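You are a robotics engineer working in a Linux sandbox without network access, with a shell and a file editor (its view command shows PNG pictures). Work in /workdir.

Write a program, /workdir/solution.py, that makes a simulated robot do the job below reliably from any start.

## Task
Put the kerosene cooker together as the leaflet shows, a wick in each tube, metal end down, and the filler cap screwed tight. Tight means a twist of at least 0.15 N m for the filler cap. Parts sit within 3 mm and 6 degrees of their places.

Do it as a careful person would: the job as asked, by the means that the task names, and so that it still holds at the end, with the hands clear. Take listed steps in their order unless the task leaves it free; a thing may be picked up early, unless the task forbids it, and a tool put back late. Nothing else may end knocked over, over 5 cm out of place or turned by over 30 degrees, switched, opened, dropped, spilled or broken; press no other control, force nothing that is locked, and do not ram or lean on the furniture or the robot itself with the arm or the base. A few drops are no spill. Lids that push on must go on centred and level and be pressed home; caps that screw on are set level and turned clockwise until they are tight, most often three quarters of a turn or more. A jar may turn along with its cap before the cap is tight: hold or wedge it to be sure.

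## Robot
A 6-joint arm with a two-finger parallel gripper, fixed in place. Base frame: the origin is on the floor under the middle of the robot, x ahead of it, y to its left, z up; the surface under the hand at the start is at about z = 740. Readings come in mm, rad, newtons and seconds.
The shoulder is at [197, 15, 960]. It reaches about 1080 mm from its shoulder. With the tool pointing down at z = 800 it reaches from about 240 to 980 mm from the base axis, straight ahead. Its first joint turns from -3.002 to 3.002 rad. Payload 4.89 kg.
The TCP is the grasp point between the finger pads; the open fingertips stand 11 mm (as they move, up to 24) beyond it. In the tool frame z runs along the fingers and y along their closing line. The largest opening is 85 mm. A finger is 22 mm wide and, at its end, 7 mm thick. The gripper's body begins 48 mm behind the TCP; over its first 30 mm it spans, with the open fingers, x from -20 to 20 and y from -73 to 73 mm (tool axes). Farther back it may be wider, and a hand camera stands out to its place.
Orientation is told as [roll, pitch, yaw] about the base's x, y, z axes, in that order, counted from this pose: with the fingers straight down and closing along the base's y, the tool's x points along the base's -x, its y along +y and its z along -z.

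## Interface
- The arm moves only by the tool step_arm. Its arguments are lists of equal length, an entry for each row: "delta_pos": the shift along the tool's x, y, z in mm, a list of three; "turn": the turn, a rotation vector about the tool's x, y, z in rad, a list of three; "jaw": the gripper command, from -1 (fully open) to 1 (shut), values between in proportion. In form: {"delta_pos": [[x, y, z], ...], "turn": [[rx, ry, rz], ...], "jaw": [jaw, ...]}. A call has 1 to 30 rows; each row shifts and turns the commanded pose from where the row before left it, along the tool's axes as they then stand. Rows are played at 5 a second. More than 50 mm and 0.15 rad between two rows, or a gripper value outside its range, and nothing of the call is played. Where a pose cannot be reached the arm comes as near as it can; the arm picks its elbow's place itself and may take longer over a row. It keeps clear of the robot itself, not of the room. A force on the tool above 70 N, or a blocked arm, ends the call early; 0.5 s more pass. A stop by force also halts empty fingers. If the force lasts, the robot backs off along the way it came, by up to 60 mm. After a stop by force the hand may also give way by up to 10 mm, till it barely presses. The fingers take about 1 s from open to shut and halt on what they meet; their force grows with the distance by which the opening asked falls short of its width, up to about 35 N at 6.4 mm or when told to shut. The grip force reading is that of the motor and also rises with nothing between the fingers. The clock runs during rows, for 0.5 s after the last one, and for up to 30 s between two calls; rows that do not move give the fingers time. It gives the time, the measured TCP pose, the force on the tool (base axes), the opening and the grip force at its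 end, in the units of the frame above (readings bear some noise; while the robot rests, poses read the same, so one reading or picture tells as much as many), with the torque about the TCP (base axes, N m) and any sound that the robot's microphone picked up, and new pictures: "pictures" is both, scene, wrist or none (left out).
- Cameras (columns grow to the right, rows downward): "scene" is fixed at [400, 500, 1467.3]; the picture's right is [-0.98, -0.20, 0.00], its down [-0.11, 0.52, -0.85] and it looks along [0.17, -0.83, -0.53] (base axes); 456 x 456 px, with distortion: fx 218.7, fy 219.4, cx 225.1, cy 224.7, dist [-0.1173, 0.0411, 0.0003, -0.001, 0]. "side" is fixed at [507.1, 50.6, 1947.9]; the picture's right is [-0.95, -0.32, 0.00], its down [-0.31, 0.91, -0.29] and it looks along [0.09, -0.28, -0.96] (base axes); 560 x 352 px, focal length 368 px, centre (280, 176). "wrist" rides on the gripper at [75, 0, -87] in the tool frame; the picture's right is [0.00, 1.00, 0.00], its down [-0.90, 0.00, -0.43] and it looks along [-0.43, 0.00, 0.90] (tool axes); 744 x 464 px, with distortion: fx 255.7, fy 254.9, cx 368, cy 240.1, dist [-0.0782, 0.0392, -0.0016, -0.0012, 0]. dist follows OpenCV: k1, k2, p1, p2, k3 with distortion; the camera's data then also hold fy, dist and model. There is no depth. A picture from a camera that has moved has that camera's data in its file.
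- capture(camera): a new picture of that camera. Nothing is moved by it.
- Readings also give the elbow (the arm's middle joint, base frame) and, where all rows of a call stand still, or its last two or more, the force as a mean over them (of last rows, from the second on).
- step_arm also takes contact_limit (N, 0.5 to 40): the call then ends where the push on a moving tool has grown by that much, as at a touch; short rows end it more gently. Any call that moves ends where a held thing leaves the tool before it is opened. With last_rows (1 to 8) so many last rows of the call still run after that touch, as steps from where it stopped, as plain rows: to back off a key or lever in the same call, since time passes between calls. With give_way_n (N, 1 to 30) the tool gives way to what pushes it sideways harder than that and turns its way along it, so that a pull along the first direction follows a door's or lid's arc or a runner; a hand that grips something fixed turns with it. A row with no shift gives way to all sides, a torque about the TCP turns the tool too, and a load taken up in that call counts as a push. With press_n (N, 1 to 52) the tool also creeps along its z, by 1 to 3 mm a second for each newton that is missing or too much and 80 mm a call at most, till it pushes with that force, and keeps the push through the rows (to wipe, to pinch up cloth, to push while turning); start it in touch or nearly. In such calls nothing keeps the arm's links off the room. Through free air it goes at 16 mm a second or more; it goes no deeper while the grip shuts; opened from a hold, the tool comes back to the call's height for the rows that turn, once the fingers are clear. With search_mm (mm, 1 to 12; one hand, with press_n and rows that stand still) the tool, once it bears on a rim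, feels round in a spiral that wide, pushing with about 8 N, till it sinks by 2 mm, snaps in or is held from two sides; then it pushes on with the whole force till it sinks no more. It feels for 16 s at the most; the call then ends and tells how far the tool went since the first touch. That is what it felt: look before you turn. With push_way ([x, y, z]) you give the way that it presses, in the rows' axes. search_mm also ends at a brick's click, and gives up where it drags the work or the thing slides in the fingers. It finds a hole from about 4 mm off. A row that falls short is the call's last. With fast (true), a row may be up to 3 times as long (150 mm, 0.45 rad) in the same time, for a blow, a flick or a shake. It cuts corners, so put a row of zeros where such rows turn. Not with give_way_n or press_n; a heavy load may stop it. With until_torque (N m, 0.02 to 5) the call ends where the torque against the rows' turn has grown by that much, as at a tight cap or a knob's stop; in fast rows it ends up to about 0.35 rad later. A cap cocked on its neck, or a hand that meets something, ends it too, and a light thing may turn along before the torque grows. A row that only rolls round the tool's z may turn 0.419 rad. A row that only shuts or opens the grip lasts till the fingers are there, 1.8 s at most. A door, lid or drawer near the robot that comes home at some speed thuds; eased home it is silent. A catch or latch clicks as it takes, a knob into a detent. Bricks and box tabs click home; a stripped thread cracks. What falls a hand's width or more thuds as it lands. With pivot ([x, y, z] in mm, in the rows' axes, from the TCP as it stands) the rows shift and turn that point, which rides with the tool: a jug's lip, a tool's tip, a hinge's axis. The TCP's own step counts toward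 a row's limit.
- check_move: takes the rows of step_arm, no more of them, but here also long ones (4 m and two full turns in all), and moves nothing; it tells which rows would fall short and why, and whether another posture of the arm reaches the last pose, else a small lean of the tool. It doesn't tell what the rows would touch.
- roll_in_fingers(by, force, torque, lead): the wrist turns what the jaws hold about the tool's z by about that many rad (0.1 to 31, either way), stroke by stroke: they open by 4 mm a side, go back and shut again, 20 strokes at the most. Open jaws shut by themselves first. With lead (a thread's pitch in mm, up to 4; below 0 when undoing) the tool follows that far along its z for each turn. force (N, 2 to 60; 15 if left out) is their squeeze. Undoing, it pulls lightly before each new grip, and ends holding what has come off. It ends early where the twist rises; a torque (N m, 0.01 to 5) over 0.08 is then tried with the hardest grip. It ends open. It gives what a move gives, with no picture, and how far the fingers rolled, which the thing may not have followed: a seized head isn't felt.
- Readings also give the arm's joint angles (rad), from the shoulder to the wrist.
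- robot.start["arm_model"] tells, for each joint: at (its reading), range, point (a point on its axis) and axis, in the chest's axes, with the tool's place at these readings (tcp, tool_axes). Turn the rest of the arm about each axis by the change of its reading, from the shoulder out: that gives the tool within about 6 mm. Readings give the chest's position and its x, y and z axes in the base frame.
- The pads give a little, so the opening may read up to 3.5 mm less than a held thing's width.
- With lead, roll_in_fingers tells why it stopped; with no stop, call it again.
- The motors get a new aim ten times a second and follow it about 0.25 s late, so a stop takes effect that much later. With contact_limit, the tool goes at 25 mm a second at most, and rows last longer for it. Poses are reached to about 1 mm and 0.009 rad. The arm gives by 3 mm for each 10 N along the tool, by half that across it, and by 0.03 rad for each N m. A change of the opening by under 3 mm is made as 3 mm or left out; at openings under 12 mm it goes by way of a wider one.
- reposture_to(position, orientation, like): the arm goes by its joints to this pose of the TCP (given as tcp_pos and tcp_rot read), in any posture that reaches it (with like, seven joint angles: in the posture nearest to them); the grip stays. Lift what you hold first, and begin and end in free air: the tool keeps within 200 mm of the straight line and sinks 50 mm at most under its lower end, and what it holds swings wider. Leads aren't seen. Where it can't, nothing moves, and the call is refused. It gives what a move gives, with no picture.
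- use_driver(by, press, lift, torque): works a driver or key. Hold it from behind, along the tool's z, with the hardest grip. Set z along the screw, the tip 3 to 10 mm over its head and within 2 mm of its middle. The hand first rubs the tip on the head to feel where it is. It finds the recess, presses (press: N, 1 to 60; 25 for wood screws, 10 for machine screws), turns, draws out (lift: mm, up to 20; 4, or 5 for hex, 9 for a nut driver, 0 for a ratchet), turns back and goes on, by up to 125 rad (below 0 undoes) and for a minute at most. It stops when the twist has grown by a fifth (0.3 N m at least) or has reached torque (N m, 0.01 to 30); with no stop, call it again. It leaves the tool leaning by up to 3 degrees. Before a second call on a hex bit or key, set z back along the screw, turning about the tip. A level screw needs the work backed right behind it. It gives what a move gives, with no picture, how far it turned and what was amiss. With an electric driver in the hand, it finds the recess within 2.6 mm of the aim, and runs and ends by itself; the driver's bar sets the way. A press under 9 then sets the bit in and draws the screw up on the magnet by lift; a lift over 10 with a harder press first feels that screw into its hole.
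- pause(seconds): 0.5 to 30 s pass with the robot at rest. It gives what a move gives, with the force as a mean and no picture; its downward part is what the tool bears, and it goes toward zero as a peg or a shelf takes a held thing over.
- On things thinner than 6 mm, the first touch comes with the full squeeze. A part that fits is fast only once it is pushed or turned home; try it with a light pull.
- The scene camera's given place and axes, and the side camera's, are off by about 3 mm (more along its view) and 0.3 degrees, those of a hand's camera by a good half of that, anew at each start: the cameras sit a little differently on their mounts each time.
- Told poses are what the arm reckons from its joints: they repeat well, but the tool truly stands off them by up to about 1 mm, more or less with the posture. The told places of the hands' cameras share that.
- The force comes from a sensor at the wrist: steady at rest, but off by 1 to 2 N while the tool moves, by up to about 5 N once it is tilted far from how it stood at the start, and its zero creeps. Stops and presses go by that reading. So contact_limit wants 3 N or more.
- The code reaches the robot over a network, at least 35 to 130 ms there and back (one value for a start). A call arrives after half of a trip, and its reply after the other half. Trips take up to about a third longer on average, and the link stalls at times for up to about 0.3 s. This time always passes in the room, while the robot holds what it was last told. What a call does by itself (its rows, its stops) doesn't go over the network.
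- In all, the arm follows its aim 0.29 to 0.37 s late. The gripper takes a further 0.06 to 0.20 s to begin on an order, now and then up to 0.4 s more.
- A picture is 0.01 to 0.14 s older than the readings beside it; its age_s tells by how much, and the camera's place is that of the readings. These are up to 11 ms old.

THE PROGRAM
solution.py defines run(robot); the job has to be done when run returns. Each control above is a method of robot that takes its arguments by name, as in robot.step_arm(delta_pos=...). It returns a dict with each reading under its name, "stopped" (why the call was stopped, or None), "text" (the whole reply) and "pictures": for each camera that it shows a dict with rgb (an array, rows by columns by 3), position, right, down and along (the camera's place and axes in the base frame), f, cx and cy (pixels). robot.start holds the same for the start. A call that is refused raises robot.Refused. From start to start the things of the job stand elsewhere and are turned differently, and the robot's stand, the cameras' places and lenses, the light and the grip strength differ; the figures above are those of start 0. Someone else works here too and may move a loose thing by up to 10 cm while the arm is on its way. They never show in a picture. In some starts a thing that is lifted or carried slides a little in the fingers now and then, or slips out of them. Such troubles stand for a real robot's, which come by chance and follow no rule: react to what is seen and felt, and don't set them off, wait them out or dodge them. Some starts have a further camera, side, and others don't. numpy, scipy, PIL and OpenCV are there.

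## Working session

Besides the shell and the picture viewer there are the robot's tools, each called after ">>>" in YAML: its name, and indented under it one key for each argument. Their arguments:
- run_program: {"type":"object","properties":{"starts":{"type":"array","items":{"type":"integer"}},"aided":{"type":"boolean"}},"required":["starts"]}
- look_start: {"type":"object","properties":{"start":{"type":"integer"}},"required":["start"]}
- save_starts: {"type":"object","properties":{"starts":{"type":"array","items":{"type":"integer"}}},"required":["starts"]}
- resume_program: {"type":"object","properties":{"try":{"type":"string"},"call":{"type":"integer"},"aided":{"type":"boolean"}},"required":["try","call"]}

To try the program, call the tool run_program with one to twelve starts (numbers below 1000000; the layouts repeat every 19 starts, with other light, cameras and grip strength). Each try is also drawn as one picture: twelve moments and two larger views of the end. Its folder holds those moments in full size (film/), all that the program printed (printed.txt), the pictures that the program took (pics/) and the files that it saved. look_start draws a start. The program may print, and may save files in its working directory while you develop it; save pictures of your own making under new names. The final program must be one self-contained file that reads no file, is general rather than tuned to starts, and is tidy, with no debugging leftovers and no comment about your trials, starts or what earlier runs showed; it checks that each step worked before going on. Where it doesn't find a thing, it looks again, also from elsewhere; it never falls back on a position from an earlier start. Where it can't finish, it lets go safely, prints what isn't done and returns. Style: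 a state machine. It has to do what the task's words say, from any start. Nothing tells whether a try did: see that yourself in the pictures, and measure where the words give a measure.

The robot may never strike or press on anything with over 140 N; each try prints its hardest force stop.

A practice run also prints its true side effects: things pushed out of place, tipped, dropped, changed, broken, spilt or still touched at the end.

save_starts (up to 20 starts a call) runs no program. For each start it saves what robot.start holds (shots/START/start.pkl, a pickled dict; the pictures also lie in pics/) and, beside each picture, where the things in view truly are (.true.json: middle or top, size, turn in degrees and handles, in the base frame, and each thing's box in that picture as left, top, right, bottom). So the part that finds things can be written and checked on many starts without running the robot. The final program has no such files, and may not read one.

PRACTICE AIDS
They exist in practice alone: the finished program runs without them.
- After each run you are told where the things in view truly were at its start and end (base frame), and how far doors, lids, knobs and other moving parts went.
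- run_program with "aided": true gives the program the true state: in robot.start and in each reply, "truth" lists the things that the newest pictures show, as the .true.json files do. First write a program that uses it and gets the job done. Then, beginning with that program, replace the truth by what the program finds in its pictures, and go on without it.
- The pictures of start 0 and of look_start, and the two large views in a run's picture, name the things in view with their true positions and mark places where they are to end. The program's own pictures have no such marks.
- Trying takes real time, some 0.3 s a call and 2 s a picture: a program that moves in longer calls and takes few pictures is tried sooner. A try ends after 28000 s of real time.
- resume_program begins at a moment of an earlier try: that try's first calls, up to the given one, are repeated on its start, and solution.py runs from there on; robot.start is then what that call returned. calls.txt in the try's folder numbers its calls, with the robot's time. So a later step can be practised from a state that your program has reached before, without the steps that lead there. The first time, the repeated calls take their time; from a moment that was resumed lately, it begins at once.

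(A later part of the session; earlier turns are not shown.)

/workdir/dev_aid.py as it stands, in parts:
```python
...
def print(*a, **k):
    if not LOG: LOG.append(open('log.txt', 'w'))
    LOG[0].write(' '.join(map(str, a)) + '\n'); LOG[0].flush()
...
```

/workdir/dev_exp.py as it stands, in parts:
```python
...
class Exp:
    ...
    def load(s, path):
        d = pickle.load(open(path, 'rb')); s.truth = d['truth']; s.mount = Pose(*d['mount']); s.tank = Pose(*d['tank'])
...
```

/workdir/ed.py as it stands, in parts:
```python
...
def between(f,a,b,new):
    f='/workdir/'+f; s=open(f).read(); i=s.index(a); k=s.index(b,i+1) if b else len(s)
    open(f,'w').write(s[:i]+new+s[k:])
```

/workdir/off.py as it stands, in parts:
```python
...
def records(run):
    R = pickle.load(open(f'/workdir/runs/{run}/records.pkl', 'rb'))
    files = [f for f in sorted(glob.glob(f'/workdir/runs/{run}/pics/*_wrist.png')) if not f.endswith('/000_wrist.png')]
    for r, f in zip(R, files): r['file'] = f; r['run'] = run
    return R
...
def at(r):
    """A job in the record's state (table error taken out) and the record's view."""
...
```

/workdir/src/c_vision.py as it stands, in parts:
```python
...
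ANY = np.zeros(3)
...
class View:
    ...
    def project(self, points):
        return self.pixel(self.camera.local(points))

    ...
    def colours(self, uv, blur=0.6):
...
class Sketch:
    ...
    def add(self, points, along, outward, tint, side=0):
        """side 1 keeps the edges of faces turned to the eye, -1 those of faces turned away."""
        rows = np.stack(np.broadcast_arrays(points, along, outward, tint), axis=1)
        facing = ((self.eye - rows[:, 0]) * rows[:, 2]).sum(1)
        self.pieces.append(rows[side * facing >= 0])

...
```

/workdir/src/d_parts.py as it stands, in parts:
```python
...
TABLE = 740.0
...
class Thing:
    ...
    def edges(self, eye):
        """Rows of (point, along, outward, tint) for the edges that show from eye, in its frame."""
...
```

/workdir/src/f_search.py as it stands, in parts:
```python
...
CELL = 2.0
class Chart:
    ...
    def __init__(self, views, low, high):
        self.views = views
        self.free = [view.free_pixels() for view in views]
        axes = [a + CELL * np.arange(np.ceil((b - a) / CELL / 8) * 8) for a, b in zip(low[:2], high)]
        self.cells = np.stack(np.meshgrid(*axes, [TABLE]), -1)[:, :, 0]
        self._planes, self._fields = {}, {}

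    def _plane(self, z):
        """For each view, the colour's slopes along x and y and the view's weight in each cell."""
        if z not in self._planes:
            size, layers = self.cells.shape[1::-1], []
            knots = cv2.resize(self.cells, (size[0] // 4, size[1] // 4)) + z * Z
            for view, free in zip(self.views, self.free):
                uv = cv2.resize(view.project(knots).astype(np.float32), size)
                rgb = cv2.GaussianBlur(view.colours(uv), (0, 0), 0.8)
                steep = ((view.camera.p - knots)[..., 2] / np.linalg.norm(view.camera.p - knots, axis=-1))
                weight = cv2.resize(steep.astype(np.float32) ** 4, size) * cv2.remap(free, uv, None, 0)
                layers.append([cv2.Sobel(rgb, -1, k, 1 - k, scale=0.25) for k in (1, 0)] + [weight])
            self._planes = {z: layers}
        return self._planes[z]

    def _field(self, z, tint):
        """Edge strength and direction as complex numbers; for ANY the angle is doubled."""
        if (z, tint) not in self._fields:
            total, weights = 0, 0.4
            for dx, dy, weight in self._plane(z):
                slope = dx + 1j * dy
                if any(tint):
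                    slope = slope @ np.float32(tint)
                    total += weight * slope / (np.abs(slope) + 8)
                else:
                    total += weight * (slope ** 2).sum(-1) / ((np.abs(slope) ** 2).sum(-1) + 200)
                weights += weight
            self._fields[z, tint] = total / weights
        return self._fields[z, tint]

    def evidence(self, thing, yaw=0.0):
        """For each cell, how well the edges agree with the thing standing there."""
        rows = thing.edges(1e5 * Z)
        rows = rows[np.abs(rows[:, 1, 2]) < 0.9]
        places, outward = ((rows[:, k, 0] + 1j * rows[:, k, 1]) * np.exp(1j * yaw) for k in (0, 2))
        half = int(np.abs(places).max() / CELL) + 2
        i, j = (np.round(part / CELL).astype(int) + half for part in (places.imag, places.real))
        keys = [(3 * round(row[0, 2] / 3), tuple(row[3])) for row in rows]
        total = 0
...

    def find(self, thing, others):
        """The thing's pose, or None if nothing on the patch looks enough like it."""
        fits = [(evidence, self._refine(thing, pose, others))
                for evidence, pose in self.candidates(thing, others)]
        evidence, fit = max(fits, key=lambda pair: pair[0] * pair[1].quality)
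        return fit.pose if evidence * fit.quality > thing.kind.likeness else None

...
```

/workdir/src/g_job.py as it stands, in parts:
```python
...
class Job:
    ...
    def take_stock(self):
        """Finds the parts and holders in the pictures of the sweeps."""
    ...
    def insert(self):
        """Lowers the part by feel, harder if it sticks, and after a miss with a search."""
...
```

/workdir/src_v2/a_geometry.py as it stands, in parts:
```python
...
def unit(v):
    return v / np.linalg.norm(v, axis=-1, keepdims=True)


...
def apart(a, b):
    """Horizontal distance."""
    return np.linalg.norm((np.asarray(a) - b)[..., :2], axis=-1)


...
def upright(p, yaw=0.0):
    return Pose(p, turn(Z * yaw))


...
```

```bash
cd /workdir && sed -n 1,270p src/g_job.py
```

```text
# ---------------------------------------------------------------- the job

SWEEPS = [[(540, b, 0) for b in (-65, -40, -15, 10)] + [(800, b, 0) for b in (10, -10, -30, -50)],
          [(760, b, 1.2) for b in (-80, -55, -30, -5, 20, 45)]
          + [(450, b, -1.2) for b in (45, 10, -25, -60, -95)]]
SWEEP_HEIGHT = 330.0
IN_HAND_SLACK = (2.0, 0.5, 0.6, 0.04, 0.015, 0.02)
SLIDES_ACROSS = np.array([(x, y, 0) for x in np.arange(-12, 12.1, 0.5) for y in np.arange(-2, 2.1, 0.8)])
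SLIDES_ALONG = np.array([(x, y, z) for x in (-1, 0, 1) for y in np.arange(-2, 2.1, 0.8)
                         for z in np.arange(-13, 13.1, 0.5) if abs(z) > 3.9])
NUDGES = [(0, 0), (0, 0), (0, 0), (2.5, 0), (-2.5, 0), (0, 2), (0, -2), (5, 0), (-5, 0)]
CAP_PITCH, CAP_TORQUE, CAP_SINKS = 2.3, 0.35, 4.5
MOST_SETBACKS = 10


class Job:
    """The state machine: each state is a method that returns the next one."""

    def __init__(self, robot):
        self.arm = Arm(robot)
        self.bench = Bench(self.arm)
        self.mount = Pose()             # the camera's true place in the frame of its told one
        self.views, self.sweeps = [], 0
        self.to_do = list(LEAFLET_ORDER)
        self.part = self.seat = None    # the part in hand or next, and its place on the tank
        self.grip = self.held = None    # the tool in the part's frame; the part in the tool's
        self.taken_at, self.tight = None, False
        self.wanted = None              # what a search is for
        self.setbacks = self.misses = 0
        self.trouble = None

    def run(self):
        state = self.survey
        while state:
            try:
                state = state()
            except self.arm.robot.Refused as refusal:
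                state = self.setback(f"a move was refused ({refusal})", self.resume)

    # -- moving and looking

    def look(self):
        if self.held:
            self.part.pose = self.arm.pose * self.held
        return View(self.arm.picture(), self.mount, self.arm.pose, self.arm.width)

    def travel(self, goal):
        """Goes over everything to goal and feels its way down; False if it was stopped."""
        arm, bench = self.arm, self.bench
        cloud, load = hand_points(max(arm.width, arm.opening)), self.part if self.held else None
        if self.held:
            cloud = np.vstack([cloud, self.held.at(self.part.kind.points())])
        z = max(bench.safe_height(pose, cloud, load) for pose in (arm.aim, goal))
        low, top = bench.way_up(goal, z)
        pace = 25 if load and load.kind is RING else 40
        if top.p[2] < goal.p[2] + 2:
            return arm.move(*bench.way_up(arm.aim, z), goal, step=pace, rest=2)
        return (arm.move(*bench.way_up(arm.aim, z), top, step=pace)
                and arm.move(low, goal, step=12, rest=2, contact_limit=10))

    def look_from(self, place, height, yaw):
        lean = -np.arcsin(self.grip.R[2, 0]) if self.held else 0.0
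        goal = Pose([*place[:2], TABLE + height], pointing(yaw, lean))
        if self.held:
            cloud = self.held.at(self.part.kind.points())
            goal.p[2] = max(goal.p[2], self.bench.safe_height(goal, cloud, self.part))
        self.travel(self.bench.within_reach(goal))
        return self.look()

    def look_around(self, place):
        return [self.look_from(place, 300, self.arm.outward(place) + roll) for roll in (-1.3, 0, 1.3)]

    def sweep(self, stations):
        return [self.look_from(self.arm.hub + radius * heading(np.radians(degrees)), SWEEP_HEIGHT,
                               np.radians(degrees) + roll) for radius, degrees, roll in stations]

    def chart(self, views, places, margin):
        return Chart(views, np.min(places, 0) - margin, np.max(places, 0) + margin)

    def lost_hold(self):
        return self.held is not None and self.arm.width < self.part.kind.width * 0.4

    def setback(self, trouble, state):
        """Goes on with state after something went wrong, unless too much has."""
        self.log("!! " + trouble)
        self.trouble, self.setbacks = trouble, self.setbacks + 1
        return state if self.setbacks <= MOST_SETBACKS else self.give_up

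    def interrupted(self):
        """The state after a move that did not come to its end."""
        if self.lost_hold():
            return self.setback(f"the {self.part.kind.name} slipped out", self.recover)
        self.wanted = self.bench.tank
        return self.setback("the hand met something", self.search)

    def resume(self):
        """The state to go on with after a search."""
        if self.held:
            return self.interrupted() if self.lost_hold() else self.carry
        if self.part and self.part.base is self.bench.tank:
            return self.check
        return self.choose if self.bench.tank else self.survey

    # -- taking stock

    def survey(self):
        """Sweeps over the table, a new way each time, and finds the tank."""
        if self.sweeps == len(SWEEPS):
            return self.give_up
        if not self.views:
            self.arm.move(*self.bench.way_up(self.arm.aim, TABLE + SWEEP_HEIGHT))
        self.views += self.sweep(SWEEPS[self.sweeps])
        self.sweeps += 1
        if self.bench.tank:
            return self.take_stock
        pose = self.chart(self.views, [v.tool.p for v in self.views], 350).find(Thing(TANK), [])
        if not pose:
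            return self.setback("the tank was not found", self.survey)
        self.bench.tank = Thing(TANK, pose)
        self.bench.things.append(self.bench.tank)
        return self.calibrate

    def calibrate(self):
        """Measures the tank, and how the camera sits on its mount, from five sides."""
        tank, middle = self.bench.tank, self.arm.outward(self.bench.tank.pose.p)
        views = [self.look_from(tank.pose.p, height, middle + roll)
                 for height, roll in ((270, 1.57), (270, -1.57), (200, -1.7), (200, 0), (200, 1.7))]
        changes = shifts(6, 1)
        pose = tank.pose.shifted(changes[scan(views, tank, tank.pose, changes).argmax()])
        fit = Fit(views, tank, pose, (5, 5, 0, 0.002, 0.002, 0.05), (), (6, 4, 3, 2, 1.5, 1.5),
                  mount=self.mount, mount_slack=(3, 3, 3, 0.004, 0.004, 0.004))
        self.log("calibrate", fit=fit, thing=tank)
        if min(Fit([view], tank, fit.pose, (0.3,) * 3 + (0,) * 3, (), (1.5,)).quality for view in views) < 0.25:
            pose = self.chart(self.look_around(tank.pose.p), [tank.pose.p], 260).find(tank, [])
            tank.place(pose or tank.pose)
            return self.setback("the tank was not where it was seen", self.calibrate)
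        self.mount = fit.mount
        tank.place(upright(fit.pose.p, fit.pose.yaw))
        for view in self.views:
            view.camera = view.told * self.mount
        return self.take_stock

    def take_stock(self):
        """Finds the parts and holders in the pictures of the sweeps."""
        bench = self.bench
        chart = self.chart(self.views, [v.tool.p for v in self.views], 350)
        missing = []
        for kind in [k for k in PLAINEST_FIRST if all(t.kind is not k for t in bench.things)]:
            thing = Thing(kind)
            stored, places = STORES.get(kind, (None, []))
            for place in places:
                Thing(stored).put_on(thing, place)
            pose = chart.find(thing, bench.things)
            if pose:
                thing.place(pose)
                bench.things += [thing] + thing.riders
                self.log("found " + kind.name, at=pose.p)
            else:
                missing.append(kind.name)
        if missing:
            return self.setback(f"the {' and the '.join(missing)} could not be found", self.survey)
        self.views, self.setbacks = [], 0
        return self.choose

    # -- taking a part

    def choose(self):
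        """Picks the next part, its seat and a grip that suits both."""
        if not self.to_do:
            return self.finish
        kind, bench, hub = self.to_do[0], self.bench, self.arm.hub
        taken = [t.seat.p for t in bench.tank.riders if t.kind is kind]
        free = [s for s in kind.seats if all(apart(s.p, p) > 10 for p in taken)]
        self.seat = max(free, key=lambda s: apart(bench.tank.pose.at(s.p), hub))
        self.part = min(bench.loose(kind), key=lambda t: (t.base is not None, apart(t.pose.p, hub)))
        cost, pose, self.grip = bench.choose_grip(self.part, self.seat)
        if np.isinf(cost) or (kind is CAP and not bench.over_neck()):
            self.wanted = bench.tank if pose else self.part
            return self.setback(f"the {self.wanted.kind.name} is out of reach", self.draw_in)
        self.part.pose = pose
        self.log("choose " + kind.name, cost=cost, lean=np.arccos(-self.grip.R[2, 2]), roll=self.arm.posture(self.part.pose * self.grip)[1])
        return self.approach

    def approach(self):
        kind = self.part.kind
        self.arm.opening = kind.opening
        if self.travel((self.part.pose * self.grip).shifted(hover_over(kind, self.grip) * Z)):
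            return self.locate
        return self.interrupted()

    def locate(self):
        """Measures the part from right above it."""
        part, kind, view = self.part, self.part.kind, self.look()
        changes, others = shifts(7, 0.7), self.bench.others(part)
        pose = part.pose.shifted(changes[scan([view], part, part.pose, changes, others).argmax()])
        slack = (3, 3, 0, kind.sway, kind.sway, 0.05 * (kind.turns < ROUND))
        fit = Fit([view], part, pose, slack, others, (3, 2, 1.5))
        self.log("locate", fit=fit, thing=part)
        if fit.quality < 0.35:
            self.wanted = part.base or part
            return self.setback(f"the {kind.name} was not where it was seen", self.search)
        part.pose = fit.pose
        return self.grasp

    def grasp(self):
        arm, part, kind = self.arm, self.part, self.part.kind
        goal = part.pose * self.grip
        over = Pose([*goal.p[:2], arm.aim.p[2]], goal.R)
        arm.move(over)
        arm.settle(over, tip_reach(kind.width) * Z)
        arm.feel(goal.p - over.p, 5)
        self.log("down", err=arm.pose.p - goal.p)
        if kind is RING:
            # Only its thin floor is there for the inner finger, so the tips go on the table.
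            arm.feel(-9 * Z, 3, step=1)
            self.log("table")
            arm.move(arm.aim.shifted(Z))
            arm.grip(kind.width - 8)
        if arm.pose.p[2] < goal.p[2] + 5 and arm.width > kind.width - 4:
            arm.grip(0)
        self.log("shut")
        if not max(kind.width - 4, 1) < arm.width < kind.width + 4:
            arm.grip(kind.opening)
            arm.move(over)
            self.wanted = part.base or part
            return self.setback(f"the fingers missed the {kind.name}", self.search)
        self.held = arm.pose.inv() * part.pose
        self.held.p[1] = self.grip.inv().p[1]
        self.taken_at, self.misses = arm.pose, 0
        part.take_off()
        return self.carry if arm.move(arm.aim.shifted(24 * Z), step=8) else self.interrupted()

    # -- setting it in

    def over_seat(self, height):
        """The tool's pose with the held part that high over its seat."""
        return (self.bench.tank.pose * self.seat).shifted(height * Z) * self.held.inv()

    def off_seat(self):
        """Where the held part is, seen from its seat."""
        return (self.bench.tank.pose * self.seat).inv() * self.arm.pose * self.held

    def carry(self):
        arm, bench, kind = self.arm, self.bench, self.part.kind
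        seats = spun(self.seat, kind)
        costs = bench.seat_costs(self.part, seats, self.held)
        if np.isinf(costs.min()) or (kind is CAP and not bench.over_neck()):
            return self.setback(f"the {kind.name} cannot be set in with this grip", self.put_back)
        self.seat = seats[np.argmin(costs)]
        low = self.over_seat(kind.entry + 14)
        goal = bench.way_up(low, self.over_seat(bench.hover(self.part, self.seat)).p[2])[0]
        self.log("carry", cost=min(costs), roll=arm.posture(goal)[1])
        return self.aim if self.travel(goal) and not self.lost_hold() else self.interrupted()

    def measure_hold(self, view):
        """Finds how the part sits in the fingers; it is left as it was if it hardly shows."""
        part, tool, others = self.part, self.arm.pose, self.bench.others(self.part)
        pads = tool * Pose((tip_reach(part.kind.width) - 6) * Z)
        reaches = (5, 3, 2, 1.5) if part.kind in (OUTER, SHIELD) else (3, 2, 1.5)

        def slid(slides):
            evidence = scan([view], part, part.pose, slides @ tool.R.T, others)
            slide = slides[np.argmax(evidence - 0.004 * np.abs(slides).sum(1))]
            return Fit([view], part, part.pose.shifted(tool.R @ slide), IN_HAND_SLACK, others, reaches, pads)

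        fit = slid(SLIDES_ACROSS)
        if part.kind not in (WICK, LEG):    # on these a slide along the fingers only shows by touch
            along = slid(SLIDES_ALONG)
            fit = along if along.quality > fit.quality + 0.08 else fit
        self.log("in hand", fit=fit, thing=part, frame=tool)
```

```bash
cd /workdir && sed -n 270,520p src/g_job.py; cat dev.py; cat build.sh
```

```text
        self.log("in hand", fit=fit, thing=part, frame=tool)
        if fit.quality > 0.3 and fit.spread[0] < 1.2:
            part.pose, self.held = fit.pose, tool.inv() * fit.pose

    def measure_tank(self, view):
        """Measures the tank anew; False if it is not there."""
        tank, others = self.bench.tank, self.bench.others(self.bench.tank)
        changes = shifts(4, 1)
        evidence = scan([view], tank, tank.pose, changes, others)
        start = tank.pose.shifted(changes[np.argmax(evidence - 0.01 * np.linalg.norm(changes, axis=1))])
        fit = Fit([view], tank, start, (1.5, 1.5, 0, 0, 0, 0.01), others, (3, 2, 1.5))
        self.log("tank", fit=fit, thing=tank)
        if fit.quality > 0.25:
            tank.place(fit.pose)
        return fit.quality > 0.25

    def aim(self):
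        """Brings the part right over its seat, by pictures that show both."""
        arm, kind = self.arm, self.part.kind
        for _ in range(3):
            view = self.look()
            self.measure_hold(view)
            if not self.measure_tank(view):
                self.wanted = self.bench.tank
                return self.setback("the tank was not where it was seen", self.search)
            goal = self.over_seat(kind.entry + 5) * Pose([*NUDGES[self.misses], 0])
            far = np.linalg.norm(goal.p - arm.pose.p) > 3
            level = Pose([*goal.p[:2], arm.aim.p[2]], goal.R)
            if far and not arm.move(level, goal, step=12, contact_limit=8):
                break
            if not arm.settle(goal, self.held.p) or not far:
                break
        return self.interrupted() if self.lost_hold() else self.insert

    def insert(self):
        """Lowers the part by feel, harder if it sticks, and after a miss with a search."""
        arm, kind = self.arm, self.part.kind
        for limit in (4, 8):
            if self.off_seat().p[2] > min(kind.guided, 5) and not self.lost_hold():
                arm.feel(-(self.off_seat().p[2] + 8) * Z, limit, step=2.5)
                self.log("lowered", off=self.off_seat().p)
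        if self.off_seat().p[2] > kind.guided + 2 and self.misses in (1, 4) and not self.lost_hold():
            arm.play([STILL] * 3, press_n=8, search_mm=5, push_way=list(arm.pose.R.T @ -Z))
            self.log("searched", off=self.off_seat().p, text=str(arm.stopped))
        return self.interrupted() if self.lost_hold() else self.confirm

    def confirm(self):
        """Makes sure, before letting go, that the part is down in its seat and not beside it."""
        kind = self.part.kind
        if kind not in (STRAINER, WICK):
            view = self.look()
            self.measure_hold(view)
            self.measure_tank(view)
        off = self.off_seat()
        self.log("confirm", off=off.p, tilt=np.degrees(off.tilt))
        if off.p[2] > kind.guided:
            if kind in (STRAINER, WICK, LEG) and 3 < abs(kind.entry - off.p[2]) < 13:
                # It stands on the mouth of its hole, which tells how far it has slid along the fingers.
                self.held = self.held.shifted((kind.entry - off.p[2]) * self.arm.pose.R[2])
            return self.setback(f"the {kind.name} did not go in", self.withdraw)
        if self.misses < 3 and (np.hypot(*off.p[:2]) > 4 + off.p[2] / 5 or off.tilt > 0.06):
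            return self.setback(f"the {kind.name} did not sit straight", self.withdraw)
        return self.release

    def withdraw(self):
        self.misses += 1
        rise = max(self.part.kind.entry + 14 - self.off_seat().p[2], 8)
        if not self.arm.move(self.arm.aim.shifted(rise * Z), step=8, rest=2):
            return self.interrupted()
        return self.aim if self.misses < len(NUDGES) else self.give_up

    def release(self):
        arm, kind = self.arm, self.part.kind
        arm.grip(kind.release)
        self.held = None
        self.part.put_on(self.bench.tank, self.seat)
        self.back_off()
        return self.check

    def back_off(self):
        height = self.arm.aim.p[2] + hover_over(self.part.kind, self.grip)
        self.arm.move(self.bench.way_up(self.arm.aim, height)[0], step=20, rest=2)

    def fit_near(self, views, pose):
        kind = self.part.kind
        slack = (1.5, 1.5, 0.6, 0.015, 0.015, 0.03 * (kind.turns < ROUND))
        return Fit(views, self.part, pose, slack, self.bench.others(self.part), (3, 2, 1.5))

    def seated(self, views):
        fit = self.fit_near(views, self.part.pose)
        self.log("check", fit=fit, thing=self.part)
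        off = self.part.pose.inv() * fit.pose
        return fit.quality > 0.24 and np.linalg.norm(off.p) < 3 and off.tilt < 0.05

    def check(self):
        """Looks at the part that was let go, from more sides if there is doubt."""
        part, kind, views = self.part, self.part.kind, [self.look()]
        self.measure_tank(views[0])
        if not self.seated(views):
            height = part.pose.p[2] + kind.height + 60 - TABLE
            views = [self.look_from(part.pose.p, height, self.arm.outward(part.pose.p) + roll)
                     for roll in (-1.5, 0, 1.5)]
            if not self.measure_tank(views[1]):
                self.wanted = self.bench.tank
                return self.setback("the tank was not where it was seen", self.search)
            if not self.seated(views):
                return self.setback(f"the {kind.name} is not in its place", self.retake)
        return self.tick_off

    def tick_off(self):
        if self.part.kind is CAP and not self.tight:
            return self.screw
        self.to_do.pop(0)
        self.part, self.setbacks = None, 0
        return self.choose

    def screw(self):
        """Turns the cap about the neck's axis until the twist rises."""
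        arm, tool, rolled = self.arm, self.bench.over_neck(), 0.0
        arm.opening = CAP.release
        if not tool:
            self.wanted = self.bench.tank
            return self.setback("the tank is out of reach", self.draw_in)
        if not arm.move(self.bench.way_up(tool, arm.aim.p[2])[0], tool.shifted(22 * Z)):
            return self.interrupted()
        if not self.measure_tank(self.look()):
            self.wanted = self.bench.tank
            return self.setback("the tank was not where it was seen", self.search)
        tool = self.bench.over_neck() or tool
        arm.feel(tool.p - arm.aim.p, 5)
        arm.settle(tool, tip_reach(CAP.width) * Z)
        while rolled < 30 and not (arm.stopped and rolled):
            rolled += arm.roll(by=16, force=20, torque=CAP_TORQUE, lead=CAP_PITCH) + 0.01
            self.log("rolled", rolled=rolled, text=str(arm.stopped))
        twisted = "torque asked" in (arm.stopped or "")
        self.tight = twisted and rolled > CAP_SINKS / CAP_PITCH * np.pi
        if twisted and not self.tight:
            arm.roll(by=-rolled - 3, force=20, lead=-CAP_PITCH)
        arm.grip(CAP.release)
        self.back_off()
        if not self.tight:
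            return self.setback("the filler cap did not get tight", self.retake)
        self.part.take_off()
        self.part.put_on(self.bench.tank, self.seat.shifted(-CAP_SINKS * Z))
        return self.check

    # -- when something is amiss

    def search(self):
        """Looks for the wanted thing round its last place, then all over the table."""
        bench, thing = self.bench, self.wanted
        others = bench.others(thing)
        pose = self.chart(self.look_around(thing.pose.p), [thing.pose.p], 140 + thing.kind.radius).find(thing, others)
        for stations in SWEEPS:
            if not pose:
                views = self.sweep(stations)
                pose = self.chart(views, [v.tool.p for v in views], 350).find(thing, others)
        if not pose:
            self.trouble = f"the {thing.kind.name} could not be found"
            return self.give_up
        self.log("found " + thing.kind.name, at=pose.p, by=pose.p - thing.pose.p)
        thing.place(pose)
        return self.resume

    def draw_in(self):
        """Slides the top ring nearer with one finger behind its rim, or the tank by a socket."""
        arm, bench, thing = self.arm, self.bench, self.wanted
        excess = apart(thing.pose.p, arm.hub) - (arm.length + arm.wrist_link - 30)
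        if thing.kind is RING:
            pull, slack, opening = bench.free_pull(thing, max(excess - 92, 25)), 8, FULL_OPENING
            tips = thing.pose.p + (113 - slack + opening / 2) * unit(pull) + 10 * Z
            tools = [Pose(tips + tip_reach(opening) * Z, pointing(bearing(pull) + side * np.pi / 2))
                     for side in (-1, 1)]
        elif thing.kind is TANK and all(rider.kind is not INNER for rider in thing.riders):
            pull, slack, opening = bench.free_pull(thing, max(excess + 98, 25)), 0, 40
            tips = max(thing.pose.at(SOCKETS), key=lambda p: p @ pull) - 10 * Z
            axes = [pointing(bearing(thing.pose.p - tips), lean) for lean in (0, 0.25, 0.5)]
            tools = [Pose(tips - R[:, 2] * tip_reach(20), R) for R in axes]
        else:
            return self.give_up
        tools = [tool for tool in tools if arm.reaches(tool.shifted(20 * Z))]
        if not tools:
            return self.give_up
        gaps = [bench.gaps([tool, tool.shifted(pull)], hand_points(opening), thing).min() for tool in tools]
        tool, arm.opening = tools[np.argmax(np.minimum(gaps, 10))], opening
        if self.travel(tool):
            if thing.kind is TANK:
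                arm.grip(0)
            arm.move(tool.shifted(pull + slack * unit(pull)), step=5, contact_limit=25)
            self.log("drawn in", pull=pull, gaps=gaps)
            arm.grip(opening)
            arm.move(arm.aim.shifted(-slack / 2 * unit(pull)))
            thing.place(thing.pose.shifted(pull))
        return self.search

    def retake(self):
        """Finds a part that was let go beside its seat, so that it can be taken again."""
        part, bench = self.part, self.bench
        height = part.pose.p[2] + part.kind.height + 80 - TABLE
        views = [self.look_from(part.pose.p, height, self.arm.outward(part.pose.p) + roll)
                 for roll in (1.5, 0, -1.5)]
        changes = np.vstack([shifts(16, 1.5) + z * Z for z in np.arange(0, min(part.kind.entry, 45) + 3, 2)])
        evidence = scan(views, part, part.pose, changes, bench.others(part), blur=1.5)
        fit = self.fit_near(views, part.pose.shifted(changes[evidence.argmax()]))
        self.log("retake", fit=fit, thing=part)
        if fit.quality > 0.15 and np.linalg.norm(fit.pose.p - part.pose.p) < 3 and fit.pose.tilt < 0.05:
            return self.tick_off
        part.take_off()
        if fit.quality < 0.25:
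            self.wanted = part
            return self.search
        part.pose = fit.pose
        return self.choose

    def recover(self):
        """Looks for a part that slipped out of the fingers."""
        arm, part = self.arm, self.part
        part.pose = self.taken_at * self.held
        self.held = None
        arm.grip(FULL_OPENING)
        if part.kind in (WICK, LEG):
            return self.choose
        self.wanted = part
        return self.search

    def put_back(self):
        """Sets the held part down where it was taken."""
        arm, part = self.arm, self.part
        if self.travel(self.taken_at.shifted(24 * Z)):
            arm.feel(-26 * Z)
        part.pose, self.held = arm.pose * self.held, None
        arm.grip(part.kind.opening)
        return self.choose

    def give_up(self):
        if self.held and not self.lost_hold():
            self.put_back()
        return self.finish

    def finish(self):
        arm, bench = self.arm, self.bench
        arm.move(*bench.way_up(arm.aim, max(bench.top(bench.things) + 100, TABLE + SWEEP_HEIGHT)))
        if self.to_do:
            print(f"Stopped: {self.trouble}. Not put in: {', '.join(kind.name for kind in self.to_do)}.")
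        else:
            print("The cooker is put together and its filler cap is tight.")


def run(robot):
    Job(robot).run()


import pickle, os, time, builtins
np.set_printoptions(precision=1, suppress=True, linewidth=200)
NAMES = {'stove tank': TANK, 'fuel strainer': STRAINER, 'filler cap': CAP, 'stove wick': WICK, 'inner burner sleeve': INNER,
         'outer burner sleeve': OUTER, 'heat shield': SHIELD, 'stove leg': LEG, 'top ring': RING, 'pot grate': GRATE, 'wick holder': WICK_HOLDER, 'leg holder': LEG_HOLDER}
KINDS = {k.name: k for k in NAMES.values()}
LOG = []
def note(*a):
    if not LOG: LOG.append(open('log.txt', 'w'))
    LOG[0].write(' '.join(map(str, a)) + '\n'); LOG[0].flush()
class Spy:
    def __init__(s, robot): s.r = robot; s.start = robot.start; s.n = 0; s.truth = robot.start.get('truth', []); s.t = 0; s.Refused = getattr(robot, 'Refused', Exception)
    def __getattr__(s, k):
        def f(**kw):
            r = getattr(s.r, k)(**kw); s.n += 1; s.t = r.get('time_s', s.t)
            if k == 'capture': s.truth = r.get('truth', [])
            if r.get('stopped') and 'force on the tool changed' not in r['stopped'] and 'torque asked' not in r['stopped']: note('   ! call', s.n, k, r['stopped'][:110])
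            for key in r:
                if 'sound' in key or 'heard' in key: note('   ! sound', s.n, r[key])
            return r
        return f
class Dev(Job):
    def __init__(s, robot):
        s.spy = Spy(robot); Job.__init__(s, s.spy); s.records = []
    def look(s):
        import sys
        v = Job.look(s); a = s.arm
        s.records.append(dict(n=s.spy.n, by=sys._getframe(1).f_code.co_name, pic=s.pic, tool=(a.pose.p, a.pose.R), width=a.width, truth=s.spy.truth, state=s.dump()))
        return v
    def dump(s):
        P = lambda p: None if p is None else (p.p.copy(), p.R.copy())
        T = s.bench.things; I = lambda t: T.index(t) if t in T else None
        return dict(things=[(t.kind.name, P(t.pose), P(t.seat), I(t.base)) for t in T], mount=P(s.mount), to_do=[k.name for k in s.to_do], table=TABLE,
                    part=I(s.part), grip=P(s.grip), held=P(s.held), seat=P(s.seat), taken_at=P(s.taken_at), misses=s.misses, tight=s.tight)
    def restore(s, d):
        P = lambda p: None if p is None else Pose(*p)
        T = s.bench.things = [Thing(KINDS[n], P(p)) for n, p, _, _ in d['things']]
        for t, (n, p, seat, base) in zip(T, d['things']):
            if base is not None: t.put_on(T[base], P(seat)); t.pose = P(p)
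            if n == 'tank': s.bench.tank = t
        for k in ('mount', 'grip', 'held', 'seat', 'taken_at'): setattr(s, k, P(d[k]))
        s.to_do = [KINDS[n] for n in d['to_do']]; s.misses = d['misses']; s.tight = d.get('tight', False)
        s.part = None if d['part'] is None else T[d['part']]
    def nearest(s, thing, pose=None):
        c = (pose or thing.pose).at(thing.kind.height / 2 * Z)
        L = [t for t in s.spy.truth if NAMES.get(t['name']) is thing.kind]
        return min(L, key=lambda t: np.linalg.norm(t['centre'] - c)) if L else None
    def log(s, tag, fit=None, thing=None, frame=None, **kw):
        a = s.arm; out = f'{s.spy.n:4d} {s.spy.t:6.1f} {tag}'
        if fit is not None:
            R = frame.R if frame else np.eye(3)
            out += f' q {fit.quality:.2f} n {fit.count} sx {fit.spread[0]:.1f} d {(fit.pose.p - thing.pose.p) @ R} r {np.degrees(turn_vector(fit.pose.R @ thing.pose.R.T)) @ R}'
            t = s.nearest(thing, fit.pose)
            if t: out += f" | true-fit {t['centre'] - fit.pose.at(thing.kind.height / 2 * Z)} tilt {t['tilt']} ({np.degrees(fit.pose.tilt):.1f}) z {t['foot_top_z']}"
        elif not tag.startswith(('choose', 'carry', 'found')):
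            out += f" p {a.pose.p} F {a.force} w {a.width} g {a.reply['grasp_force']}"
        for k, v in kw.items(): out += f' {k} {np.round(v, 2) if not isinstance(v, (str, bool)) else v}'
        note(out)
    def save(s):
        for r in s.records: r['pic'] = {k: v for k, v in r['pic'].items() if k != 'rgb'}
        pickle.dump(s.records, open('records.pkl', 'wb'))
_picture = Arm.picture
def _keep(arm):
    Dev.pic = _picture(arm); return Dev.pic
Arm.picture = _keep
def run(robot):
    j = Dev(robot)
    try: j.run()
    finally: j.save()
#!/bin/bash
cd /workdir; cat src/[a-z]_*.py "$@" > solution.py; python3 -c "import solution"
```

```bash
cd /workdir && cat off.py; ls runs/014_start25 runs/014_start33 runs/014_start34; cat runs/014_start25/printed.txt | head; tail -3 runs/014_start28/log.txt | cut -c1-200; tail -3 runs/014_start25/log.txt | cut -c1-200;  head -14 runs/014_start19/log.txt | cut -c1-160
```

```text
# offline replay of Job's vision methods on run-013+ records (needs ./build.sh dev.py)
import sys, glob; sys.path.insert(0, '/workdir')
from solution import *
import solution
solution.note = lambda *a: None
class Stub:
    start = pickle.load(open('/workdir/shots/0/start.pkl', 'rb'))
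def records(run):
    R = pickle.load(open(f'/workdir/runs/{run}/records.pkl', 'rb'))
    files = [f for f in sorted(glob.glob(f'/workdir/runs/{run}/pics/*_wrist.png')) if not f.endswith('/000_wrist.png')]
    for r, f in zip(R, files): r['file'] = f; r['run'] = run
    return R
def runs(*pre): return [p.split('/')[-1] for k in pre for p in sorted(glob.glob(f'/workdir/runs/{k}*'))]
def at(r):
    """A job in the record's state (table error taken out) and the record's view."""
    j = Dev(Stub()); j.restore(r['state']); j.spy.truth = r['truth']; dz = TABLE - r['state']['table']
    j.log = lambda *a, **k: j.logged.append((a, k)); j.logged = []
    j.arm.pose = j.arm.aim = Pose(*r['tool']); j.arm.width = r['width']
    j.mount = j.mount.shifted(-dz * np.array([0, -0.43, 0.9]))
    for t in j.bench.things:
        if not t.base:
            U, _, V = np.linalg.svd(t.pose.R); t.place(Pose([*t.pose.p[:2], TABLE if t.pose.tilt < .3 and t.pose.p[2] < 750 else t.pose.p[2] + dz], U @ V))
    if j.held:
        j.held = j.held.shifted(j.arm.pose.R.T @ Z * dz); j.part.pose = j.arm.pose * j.held
    pic = dict(r['pic'], rgb=cv2.imread(r['file'])[..., ::-1].copy())
    return j, View(pic, j.mount, j.arm.pose, r['width'])
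def err(j, thing, pose=None):
    pose = pose or thing.pose; t = j.nearest(thing, pose)
    return None if t is None else np.array(t['centre']) - pose.at(TRUE_H.get(thing.kind, thing.kind.height) / 2 * Z)
TRUE_H = {INNER: 84, CAP: 17, GRATE: 29}
def draw(view, items, scale=2, box=None, gain=1.3):
    im = (255 * (view.rgb[..., ::-1] / 255) ** (1 / gain)).astype(np.uint8); im = cv2.resize(im, None, fx=scale, fy=scale, interpolation=cv2.INTER_CUBIC)
    for thing, pose, blockers in items:
        e = Edges(view, thing, pose, blockers)
        if len(e.uv):
            off, w = e.search(1.5)
            for uv, o, k in zip(e.uv, off, w):
                cv2.circle(im, tuple(((uv + .5) * scale).astype(int)), 1, (0, 255, 0) if k > .5 and abs(o) < .9 else (255, 0, 255), -1)
    if box: im = im[max(int(box[1] * scale), 0):int(box[3] * scale), max(int(box[0] * scale), 0):int(box[2] * scale)]
    return im
def sheet(ims, cols, out='/tmp/a.png'):
    h = max(i.shape[0] for i in ims); w = max(i.shape[1] for i in ims)
    ims = [cv2.copyMakeBorder(i, 0, h - i.shape[0], 0, w - i.shape[1], 0) for i in ims]
    while len(ims) % cols: ims.append(np.zeros_like(ims[0]))
    cv2.imwrite(out, np.vstack([np.hstack(ims[i:i + cols]) for i in range(0, len(ims), cols)]))
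def first_aims(*pre):
    for run in runs(*pre):
        R = records(run)
        for p, r in zip(R, R[1:]):
            if r['by'] == 'aim' and (p['state']['held'] is None or p['by'] == 'look_from'): yield r
runs/014_start25:
log.txt
pics
printed.txt
solution.py

runs/014_start33:
log.txt
pics
printed.txt
solution.py

runs/014_start34:
pics
printed.txt
solution.py
  27   54.6 calibrate q 0.91 n 2637 sx 0.1 d [-0.2  1.3 -0. ] r [ 0.1  0.1 -0.1] | true-fit [-1.9 -1.8 -0.5] tilt 0 (0.2) z [740.0, 843.0]
  27   54.6 found top ring at [ 913.9 -101.   740. ]
  27   51.1 calibrate q 0.94 n 2627 sx 0.1 d [-0.1  0.6  0. ] r [-0.   0.1  0.2] | true-fit [ 1.1 -1.  -0.5] tilt 0 (0.1) z [740.0, 843.0]
  27   51.4 calibrate q 0.94 n 2624 sx 0.1 d [-0.9  2.8 -0. ] r [-0.   0.1  0.1] | true-fit [-1.3  0.6 -0.5] tilt 0 (0.1) z [740.0, 843.0]
  27   51.4 found top ring at [ 998.5 -141.6  740. ]
  27   51.4 found wick holder at [732.6 -98.  740. ]
  27   51.4 found leg holder at [875.4  37.1 740. ]
  27   51.4 found heat shield at [ 324.  -578.5  740. ]
  27   51.4 found grate at [ 457.6 -764.4  740. ]
  27   51.4 found outer sleeve at [ 466.9 -414.8  740. ]
  27   51.4 found inner sleeve at [ 579.5 -516.6  740. ]
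  27   51.4 found filler cap at [ 579.7 -277.   740. ]
  27   51.4 found strainer at [ 662.1 -220.1  740. ]
  27   51.4 choose strainer cost 240.5 lean 0.0 roll 0.14
  30   79.8 locate q 0.67 n 51 sx 0.2 d [-0.3  0.9  0. ] r [-0. -0.  0.] | true-fit [-0.8  1.1 -0.5] tilt 0 (0.0) z [740.0, 769.0]
  32   83.4 down p [ 662.1 -218.8  786.9] F [-0.2  0.1 -0.2] w 42.1 g 0.0 err [0.3 0.3 0.1]
  33  114.9 shut p [ 662.1 -218.8  787.1] F [-0.1  0.5  0.1] w 25.2 g 37.4
```

```bash
cd /workdir && cat > t_mem.py <<'E'
from off import *
import resource, time
def rss(): return resource.getrusage(resource.RUSAGE_SELF).ru_maxrss // 1024
run = sys.argv[1]
R = records(run)
print('base', rss())
j, _ = at(R[13])
views = [at(r)[1] for r in R[:8]]
for v in views: v.camera = v.told * j.mount
j.bench.things = [j.bench.tank]; j.views = views
print('views', rss())
t = time.process_time(); j.take_stock(); print('take_stock', rss(), time.process_time() - t)
for a, k in j.logged: print(a, k)
E
python3 t_mem.py 014_start19
```

```text
base 85
views 126
take_stock 506 15.01998984
('found top ring',) {'at': array([ 998.5, -141.6,  740. ])}
('found wick holder',) {'at': array([732.7, -98. , 740. ])}
('found leg holder',) {'at': array([875.4,  37.1, 740. ])}
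('found heat shield',) {'at': array([ 324. , -578.5,  740. ])}
('found grate',) {'at': array([ 457.6, -764.4,  740. ])}
('found outer sleeve',) {'at': array([ 466.9, -414.8,  740. ])}
('found inner sleeve',) {'at': array([ 579.5, -516.6,  740. ])}
('found filler cap',) {'at': array([ 579.7, -277. ,  740. ])}
('found strainer',) {'at': array([ 662.1, -220.1,  740. ])}
```

```bash
cd /workdir && cp -r src src_v3 && cat > /tmp/p.py <<'E'
import sys; sys.path.insert(0,'/workdir')
from ed import *
f='src/f_search.py'
between(f, "        self.cells = np.stack(np.meshgrid(*axes", "    def find(self, thing, others):", '''        self.cells = np.stack(np.meshgrid(*axes, [TABLE]), -1)[:, :, 0]

    def _slopes(self, z):
        """For each view, the colour's slope in each cell, as x + iy, and the view's weight there."""
        size = self.cells.shape[1::-1]
        knots = cv2.resize(self.cells, (size[0] // 4, size[1] // 4)) + z * Z
        for view, free in zip(self.views, self.free):
            uv = cv2.resize(view.project(knots).astype(np.float32), size)
            steep = unit(view.camera.p - knots)[..., 2].astype(np.float32)
            weight = cv2.resize(steep ** 4, size) * cv2.remap(free, uv, None, cv2.INTER_NEAREST)
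            left, top, width, height = cv2.boundingRect(np.uint8(weight > 0.02))
            if width:
                patch = np.s_[top:top + height, left:left + width]
                rgb = cv2.GaussianBlur(view.colours(uv[patch]), (0, 0), 0.8)
                dx, dy = (cv2.Sobel(rgb, -1, k, 1 - k, scale=0.25) for k in (1, 0))
                yield patch, dx + 1j * dy, weight[patch]

    def _fields(self, keys):
        """Edge strength and direction for each (height, tint); for ANY the angle is doubled."""
        fields = {key: np.zeros(self.cells.shape[:2], np.complex64) for key in keys}
        for z in {z for z, _ in fields}:
            tints = [tint for height, tint in fields if height == z]
            weights = np.full(self.cells.shape[:2], 0.4, np.float32)
            for patch, slope, weight in self._slopes(z):
                weights[patch] += weight
                for tint in tints:
                    if any(tint):
                        tinted = slope @ np.float32(tint)
                        edge = tinted / (np.abs(tinted) + 8)
                    else:
                        edge = (slope ** 2).sum(-1) / ((np.abs(slope) ** 2).sum(-1) + 200)
                    fields[z, tint][patch] += weight * edge
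            for tint in tints:
                fields[z, tint] /= weights
        return fields

    def _evidence(self, thing, yaws):
        """For each yaw, a map of how well the edges agree with the thing standing in each cell."""
        rows = thing.edges(1e5 * Z)
        rows = rows[np.abs(rows[:, 1, 2]) < 0.9]
        keys = [(3 * round(row[0, 2] / 3), tuple(row[3])) for row in rows]
        fields = self._fields(keys)
        for yaw in yaws:
            places, outward = ((rows[:, k, 0] + 1j * rows[:, k, 1]) * np.exp(1j * yaw) for k in (0, 2))
            half = int(np.abs(places).max() / CELL) + 2
            i, j = (np.round(part / CELL).astype(int) + half for part in (places.imag, places.real))
            total = 0
            for (z, tint), field in fields.items():
                these = np.array([key == (z, tint) for key in keys])
                kernel = np.zeros((2 * half + 1,) * 2, np.complex64)
                np.add.at(kernel, (i[these], j[these]), outward[these] ** (1 if any(tint) else 2))
                for part in (np.real, np.imag):
                    total += cv2.filter2D(part(field).copy(), -1, part(kernel).copy(),
                                          borderType=cv2.BORDER_CONSTANT)
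            yield yaw, total / len(rows)

    def candidates(self, thing, others, count=2):
        """The likeliest poses of a thing in the room that the others leave."""
        best, yaws = np.full(self.cells.shape[:2], -1.0), np.zeros(self.cells.shape[:2])
        for yaw, evidence in self._evidence(thing, np.arange(0, np.pi, 0.09) if thing.kind.oblong else [0]):
            yaws[evidence > best] = yaw
            best = np.maximum(best, evidence)
        for other in (other for other in others if not other.base):
            best[apart(self.cells, other.pose.p) < other.kind.footing + thing.kind.footing - 8] = -1
        for _ in range(count):
            peak = np.unravel_index(best.argmax(), best.shape)
            yield best[peak], upright(self.cells[peak], yaws[peak])
            best[apart(self.cells, self.cells[peak]) < 20] = -1

''')
E
python3 /tmp/p.py && cat ed.py && ./build.sh dev.py && python3 t_mem.py 014_start19; sed -n '/def candidates/,$p' src/f_search.py | head -30
```

```text
def sub(f,a,b,n=1):
    f='/workdir/'+f; s=open(f).read(); assert s.count(a)>=1,(f,a)
    if n==1: assert s.count(a)==1,(f,a,s.count(a))
    open(f,'w').write(s.replace(a,b))
def between(f,a,b,new):
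    f='/workdir/'+f; s=open(f).read(); i=s.index(a); k=s.index(b,i+1) if b else len(s)
    open(f,'w').write(s[:i]+new+s[k:])
base 85
views 126
take_stock 290 13.889727249
('found top ring',) {'at': array([ 998.5, -141.6,  740. ])}
('found wick holder',) {'at': array([732.7, -98. , 740. ])}
('found leg holder',) {'at': array([875.4,  37.1, 740. ])}
('found heat shield',) {'at': array([ 324. , -578.5,  740. ])}
('found grate',) {'at': array([ 457.6, -764.4,  740. ])}
('found outer sleeve',) {'at': array([ 466.9, -414.8,  740. ])}
('found inner sleeve',) {'at': array([ 579.5, -516.6,  740. ])}
('found filler cap',) {'at': array([ 579.7, -277. ,  740. ])}
('found strainer',) {'at': array([ 662.1, -220.1,  740. ])}
    def candidates(self, thing, others, count=2):
        """The likeliest poses of a thing in the room that the others leave."""
        best, yaws = np.full(self.cells.shape[:2], -1.0), np.zeros(self.cells.shape[:2])
        for yaw, evidence in self._evidence(thing, np.arange(0, np.pi, 0.09) if thing.kind.oblong else [0]):
            yaws[evidence > best] = yaw
            best = np.maximum(best, evidence)
        for other in (other for other in others if not other.base):
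            best[apart(self.cells, other.pose.p) < other.kind.footing + thing.kind.footing - 8] = -1
        for _ in range(count):
            peak = np.unravel_index(best.argmax(), best.shape)
            yield best[peak], upright(self.cells[peak], yaws[peak])
            best[apart(self.cells, self.cells[peak]) < 20] = -1

    def find(self, thing, others):
        """The thing's pose, or None if nothing on the patch looks enough like it."""
        fits = [(evidence, self._refine(thing, pose, others))
                for evidence, pose in self.candidates(thing, others)]
        evidence, fit = max(fits, key=lambda pair: pair[0] * pair[1].quality)
        return fit.pose if evidence * fit.quality > thing.kind.likeness else None

    def _refine(self, thing, pose, others):
        kind = thing.kind
        middle = pose.at(kind.height / 2 * Z)
        views = sorted(self.views, key=lambda v: apart(v.camera.p, middle) + 400 * ~v.sees(middle))[:4]
        if kind.turns < ROUND and not kind.oblong:
            poses = [upright(pose.p, yaw) for yaw in np.arange(0, 2 * np.pi / kind.turns, 0.05)]
            pose = max(poses, key=lambda p: scan(views[:3], thing, p, shifts(2, 2)).max())
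        changes = shifts(5, 1)
        pose = pose.shifted(changes[scan(views, thing, pose, changes, others).argmax()])
        return Fit(views, thing, pose, (3, 3, 0, 0, 0, 0.05 * (kind.turns < ROUND)), others, (3, 2, 1.5))
```

```bash
cd /workdir && awk '$1>=318 && $1<=410' runs/014_start35/log.txt | cut -c1-210
```

```text
 318  806.6 in hand q 0.80 n 65 sx 1.0 d [-1.9 -0.1 -0. ] r [ 0.2 -0.2 -0. ] | true-fit [-1.8 -1.1 -0.9] tilt 1 (0.2) z [797.0, 954.0]
 318  806.6 tank q 0.58 n 157 sx 0.4 d [-0.3  0.3  0. ] r [ 0.  -0.  -0.2] | true-fit [ 0.7  1.1 -0.5] tilt 0 (0.0) z [740.0, 843.0]
 318  806.6 confirm p [ 746.8 -356.2  927.9] F [0.1 0.7 0.9] w 13.9 g 25.0 off [ 1.3 -0.6  0.9] tilt 0.17
 321  811.4 tank q 0.68 n 609 sx 0.1 d [ 0.7 -0.2  0. ] r [0.  0.  0.1] | true-fit [-0.   1.3 -0.5] tilt 0 (0.0) z [740.0, 843.0]
 321  811.4 check q 0.74 n 133 sx 0.5 d [0.7 0.6 0.1] r [ 0.1 -0.   0. ] | true-fit [-0.7  0.7 -0.1] tilt 0 (0.1) z [797.0, 953.0]
 321  811.4 !! the top ring is out of reach p [ 745.7 -356.3  995.4] F [0.3 0.1 0.2] w 24.0 g 0.0
 324  832.0 drawn in p [ 908.3 -152.4  768.8] F [ 0.2 -0.2  0.5] w 85.2 g 0.1 pull [-42.1 -25.9   0. ] gaps [-10. -10.]
 333  852.4 found top ring at [1050.1  -72.6  740. ] by [13.7  3.6 -0. ]
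 333  852.4 choose top ring cost 445.01 lean 0.0 roll 0.99
 336  869.2 locate q 0.74 n 175 sx 0.1 d [-0.5 -0.2 -0. ] r [ 0.   0.  -0.1] | true-fit [-0.6  1.8  0. ] tilt 0 (0.0) z [740.0, 758.0]
 340  876.5 down p [ 963.1 -102.9  768.4] F [ 0.1 -0.2  1.1] w 60.0 g 0.1 err [ 1.4 -0.9  6.4]
 341  879.2 table p [ 964.9 -103.2  769.4] F [ 0.1 -0.3  0.4] w 60.0 g 0.1
 343  882.3 shut p [ 965.4 -103.7  769.4] F [-0.7 -0.4  1.1] w 41.3 g 0.3
 345  885.6 !! the fingers missed the top ring p [ 962.3 -101.7  798.8] F [ 0.1 -0.2  0.1] w 60.5 g 0.1
 351  896.9 found top ring at [1056.5  -70.2  740. ] by [7.  2.6 0. ]
 351  896.9 choose top ring cost 373.79 lean 0.0 roll 0.98
 354  913.5 locate q 0.69 n 174 sx 0.1 d [-0.3 -0.  -0. ] r [ 0.  -0.  -0.1] | true-fit [-1.3  1.2  0. ] tilt 0 (0.0) z [740.0, 758.0]
 358  920.8 down p [ 969.4 -100.1  767.4] F [-0.1  0.4  0.9] w 60.5 g 0.1 err [ 0.8 -0.   5.4]
 359  923.5 table p [971.2 -99.9 768.1] F [0.  0.1 0.8] w 60.5 g 0.1
 361  926.6 shut p [ 971.  -100.5  768.4] F [-0.5 -0.3  0.4] w 41.3 g 0.2
 363  929.9 !! the fingers missed the top ring p [968.1 -99.3 799.5] F [0.  0.1 0.3] w 60.5 g 0.0
 369  941.3 found top ring at [1062.5  -67.8  740. ] by [6.3 2.4 0. ]
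 369  941.3 choose top ring cost 604.44 lean 0.0 roll 1.36
 372  957.7 locate q 0.72 n 174 sx 0.1 d [-0.6  0.2 -0. ] r [ 0.  -0.   0.2] | true-fit [0.  0.7 0. ] tilt 0 (0.0) z [740.0, 758.0]
 375  964.2 down p [969.2 -67.6 761.1] F [ 0.2 -0.5  0.9] w 60.5 g 0.1 err [-0.2 -0.6 -0.9]
 376  965.9 table p [969.1 -67.3 759.2] F [ 0.  -0.4  1.9] w 60.5 g 0.2
 379  971.1 shut p [969.3 -67.3 761.6] F [0.1 0.2 1.6] w 49.2 g 24.0
 380  972.8 carry cost 5.81 roll -0.02
 383  980.7 in hand q 0.54 n 107 sx 0.4 d [-1.3 -0.8  0.3] r [0.6 0.4 0.8] | true-fit [-1.4  1.  -0.3] tilt 0 (0.7) z [967.0, 987.0]
 383  980.7 tank q 0.12 n 307 sx 0.3 d [-5.6 -0.5 -0. ] r [ 0.  -0.   0.1] | true-fit [-1.4 -6.2 -0.5] tilt 0 (0.0) z [740.0, 843.0]
 383  980.7 !! the tank was not where it was seen p [ 783.2 -375.6  990.1] F [ 0.1  0.  -1.2] w 49.2 g 24.2
 405 1040.4 found tank at [ 829.4 -305.4  740. ] by [-6.7 -7.1 -0. ]
 405 1040.4 carry cost 8.54 roll -0.1
 408 1060.8 in hand q 0.75 n 109 sx 0.3 d [ 0.1 -0.3 -1.3] r [-0.6  0.3  0.3] | true-fit [-0.2  1.2 -2.2] tilt 0 (0.8) z [965.0, 985.0]
 408 1060.8 tank q 0.42 n 359 sx 0.1 d [ 0.9  0.7 -0. ] r [ 0.   0.  -0.2] | true-fit [-1.3 -0.3 -0.5] tilt 0 (0.0) z [740.0, 843.0]
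```

```bash
cd /workdir && cat /tmp/dry.py | head -60; ls shots | tr '\n' ' '; grep -h "choose top ring\|choose grate" runs/01[234]*/log.txt | awk '{print $4,$5,$6,$7,$8,$9,$10}' | sort -k1,1 | head -60 | column -c 200; python3 -c "
import pickle;s=pickle.load(open('shots/0/start.pkl','rb'));print(s['arm_model'])"
```

```text
# kinematic dry run of the first states with recorded pictures is not possible; check planner timing instead
import sys,time; sys.path.insert(0,'/workdir')
from solution import *
import solution
class Stub:
    start = pickle.load(open('/workdir/shots/0/start.pkl', 'rb'))
R=pickle.load(open('/workdir/runs/012_start16/records.pkl','rb'))
j=Dev(Stub()); b=j.bench
seen={}
for r in R[:8]:
    for t in r['truth']:
        if t['name'] in NAMES: seen[(t['name'],tuple(t['centre']))]=t
for t in seen.values():
    k=NAMES[t['name']]; th=Thing(k,upright([*t['centre'][:2],t['foot_top_z'][0]],np.radians(t['yaw']-(0 if k is WICK_HOLDER else 90)))); b.things.append(th)
    if k is TANK: b.tank=th
for th in b.things:
    if th.kind is TANK: th.place(th.pose.shifted([float(sys.argv[1]),float(sys.argv[2]),0]))
j.log=lambda tag,**k: print(tag,{a:round(float(v),2) for a,v in k.items()},'%.1fs'%(time.process_time()-t0))
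while j.to_do:
    if not b.loose(j.to_do[0]): j.to_do.pop(0); continue
    t0=time.process_time(); st=j.choose()
    if st!=j.approach: print('FAIL',j.trouble); j.to_do.pop(0); continue
    j.part.take_off(); j.part.put_on(b.tank,j.seat); j.to_do.pop(0)
0 1 10 11 12 13 14 15 16 17 18 2 3 4 5 6 7 8 9 {'at': [-1.45822, 0.10228, 0.0, 1.69245, 1.7949, 1.5708, -1.45857], 'range': [[-2.96706, 2.96706], [-1.65806, 1.95477], [0.0, 0.0], [0.03491, 2.86234], [-1.15192, 4.76475], [-2.96706, 2.96706], [-3.05433, 3.05433]], 'point': [[60.0, 0.0, 0.0], [197.1, 15.5, 0.0], [197.1, 15.5, 0.0], [71.8, -42.4, 422.8], [114.8, -422.2, 335.7], [241.0, -407.9, 335.7], [252.2, -507.2, 235.7]], 'axis': [[0.0, 0.0, 1.0], [0.9937, 0.1124, 0.0], [0.0, 0.0, 0.0], [0.9937, 0.1124, 0.0], [-0.9937, -0.1124, 0.0], [-0.1124, 0.9937, -0.0001], [0.0001, -0.0001, -1.0]], 'slides': [False, False, False, False, False, False, False], 'tcp': [252.3, -507.3, 93.7], 'tool_axes': [[-1.0, -0.0003, -0.0001], [-0.0003, 1.0, -0.0001], [0.0001, -0.0001, -1.0]]}bash: column: command not found
```

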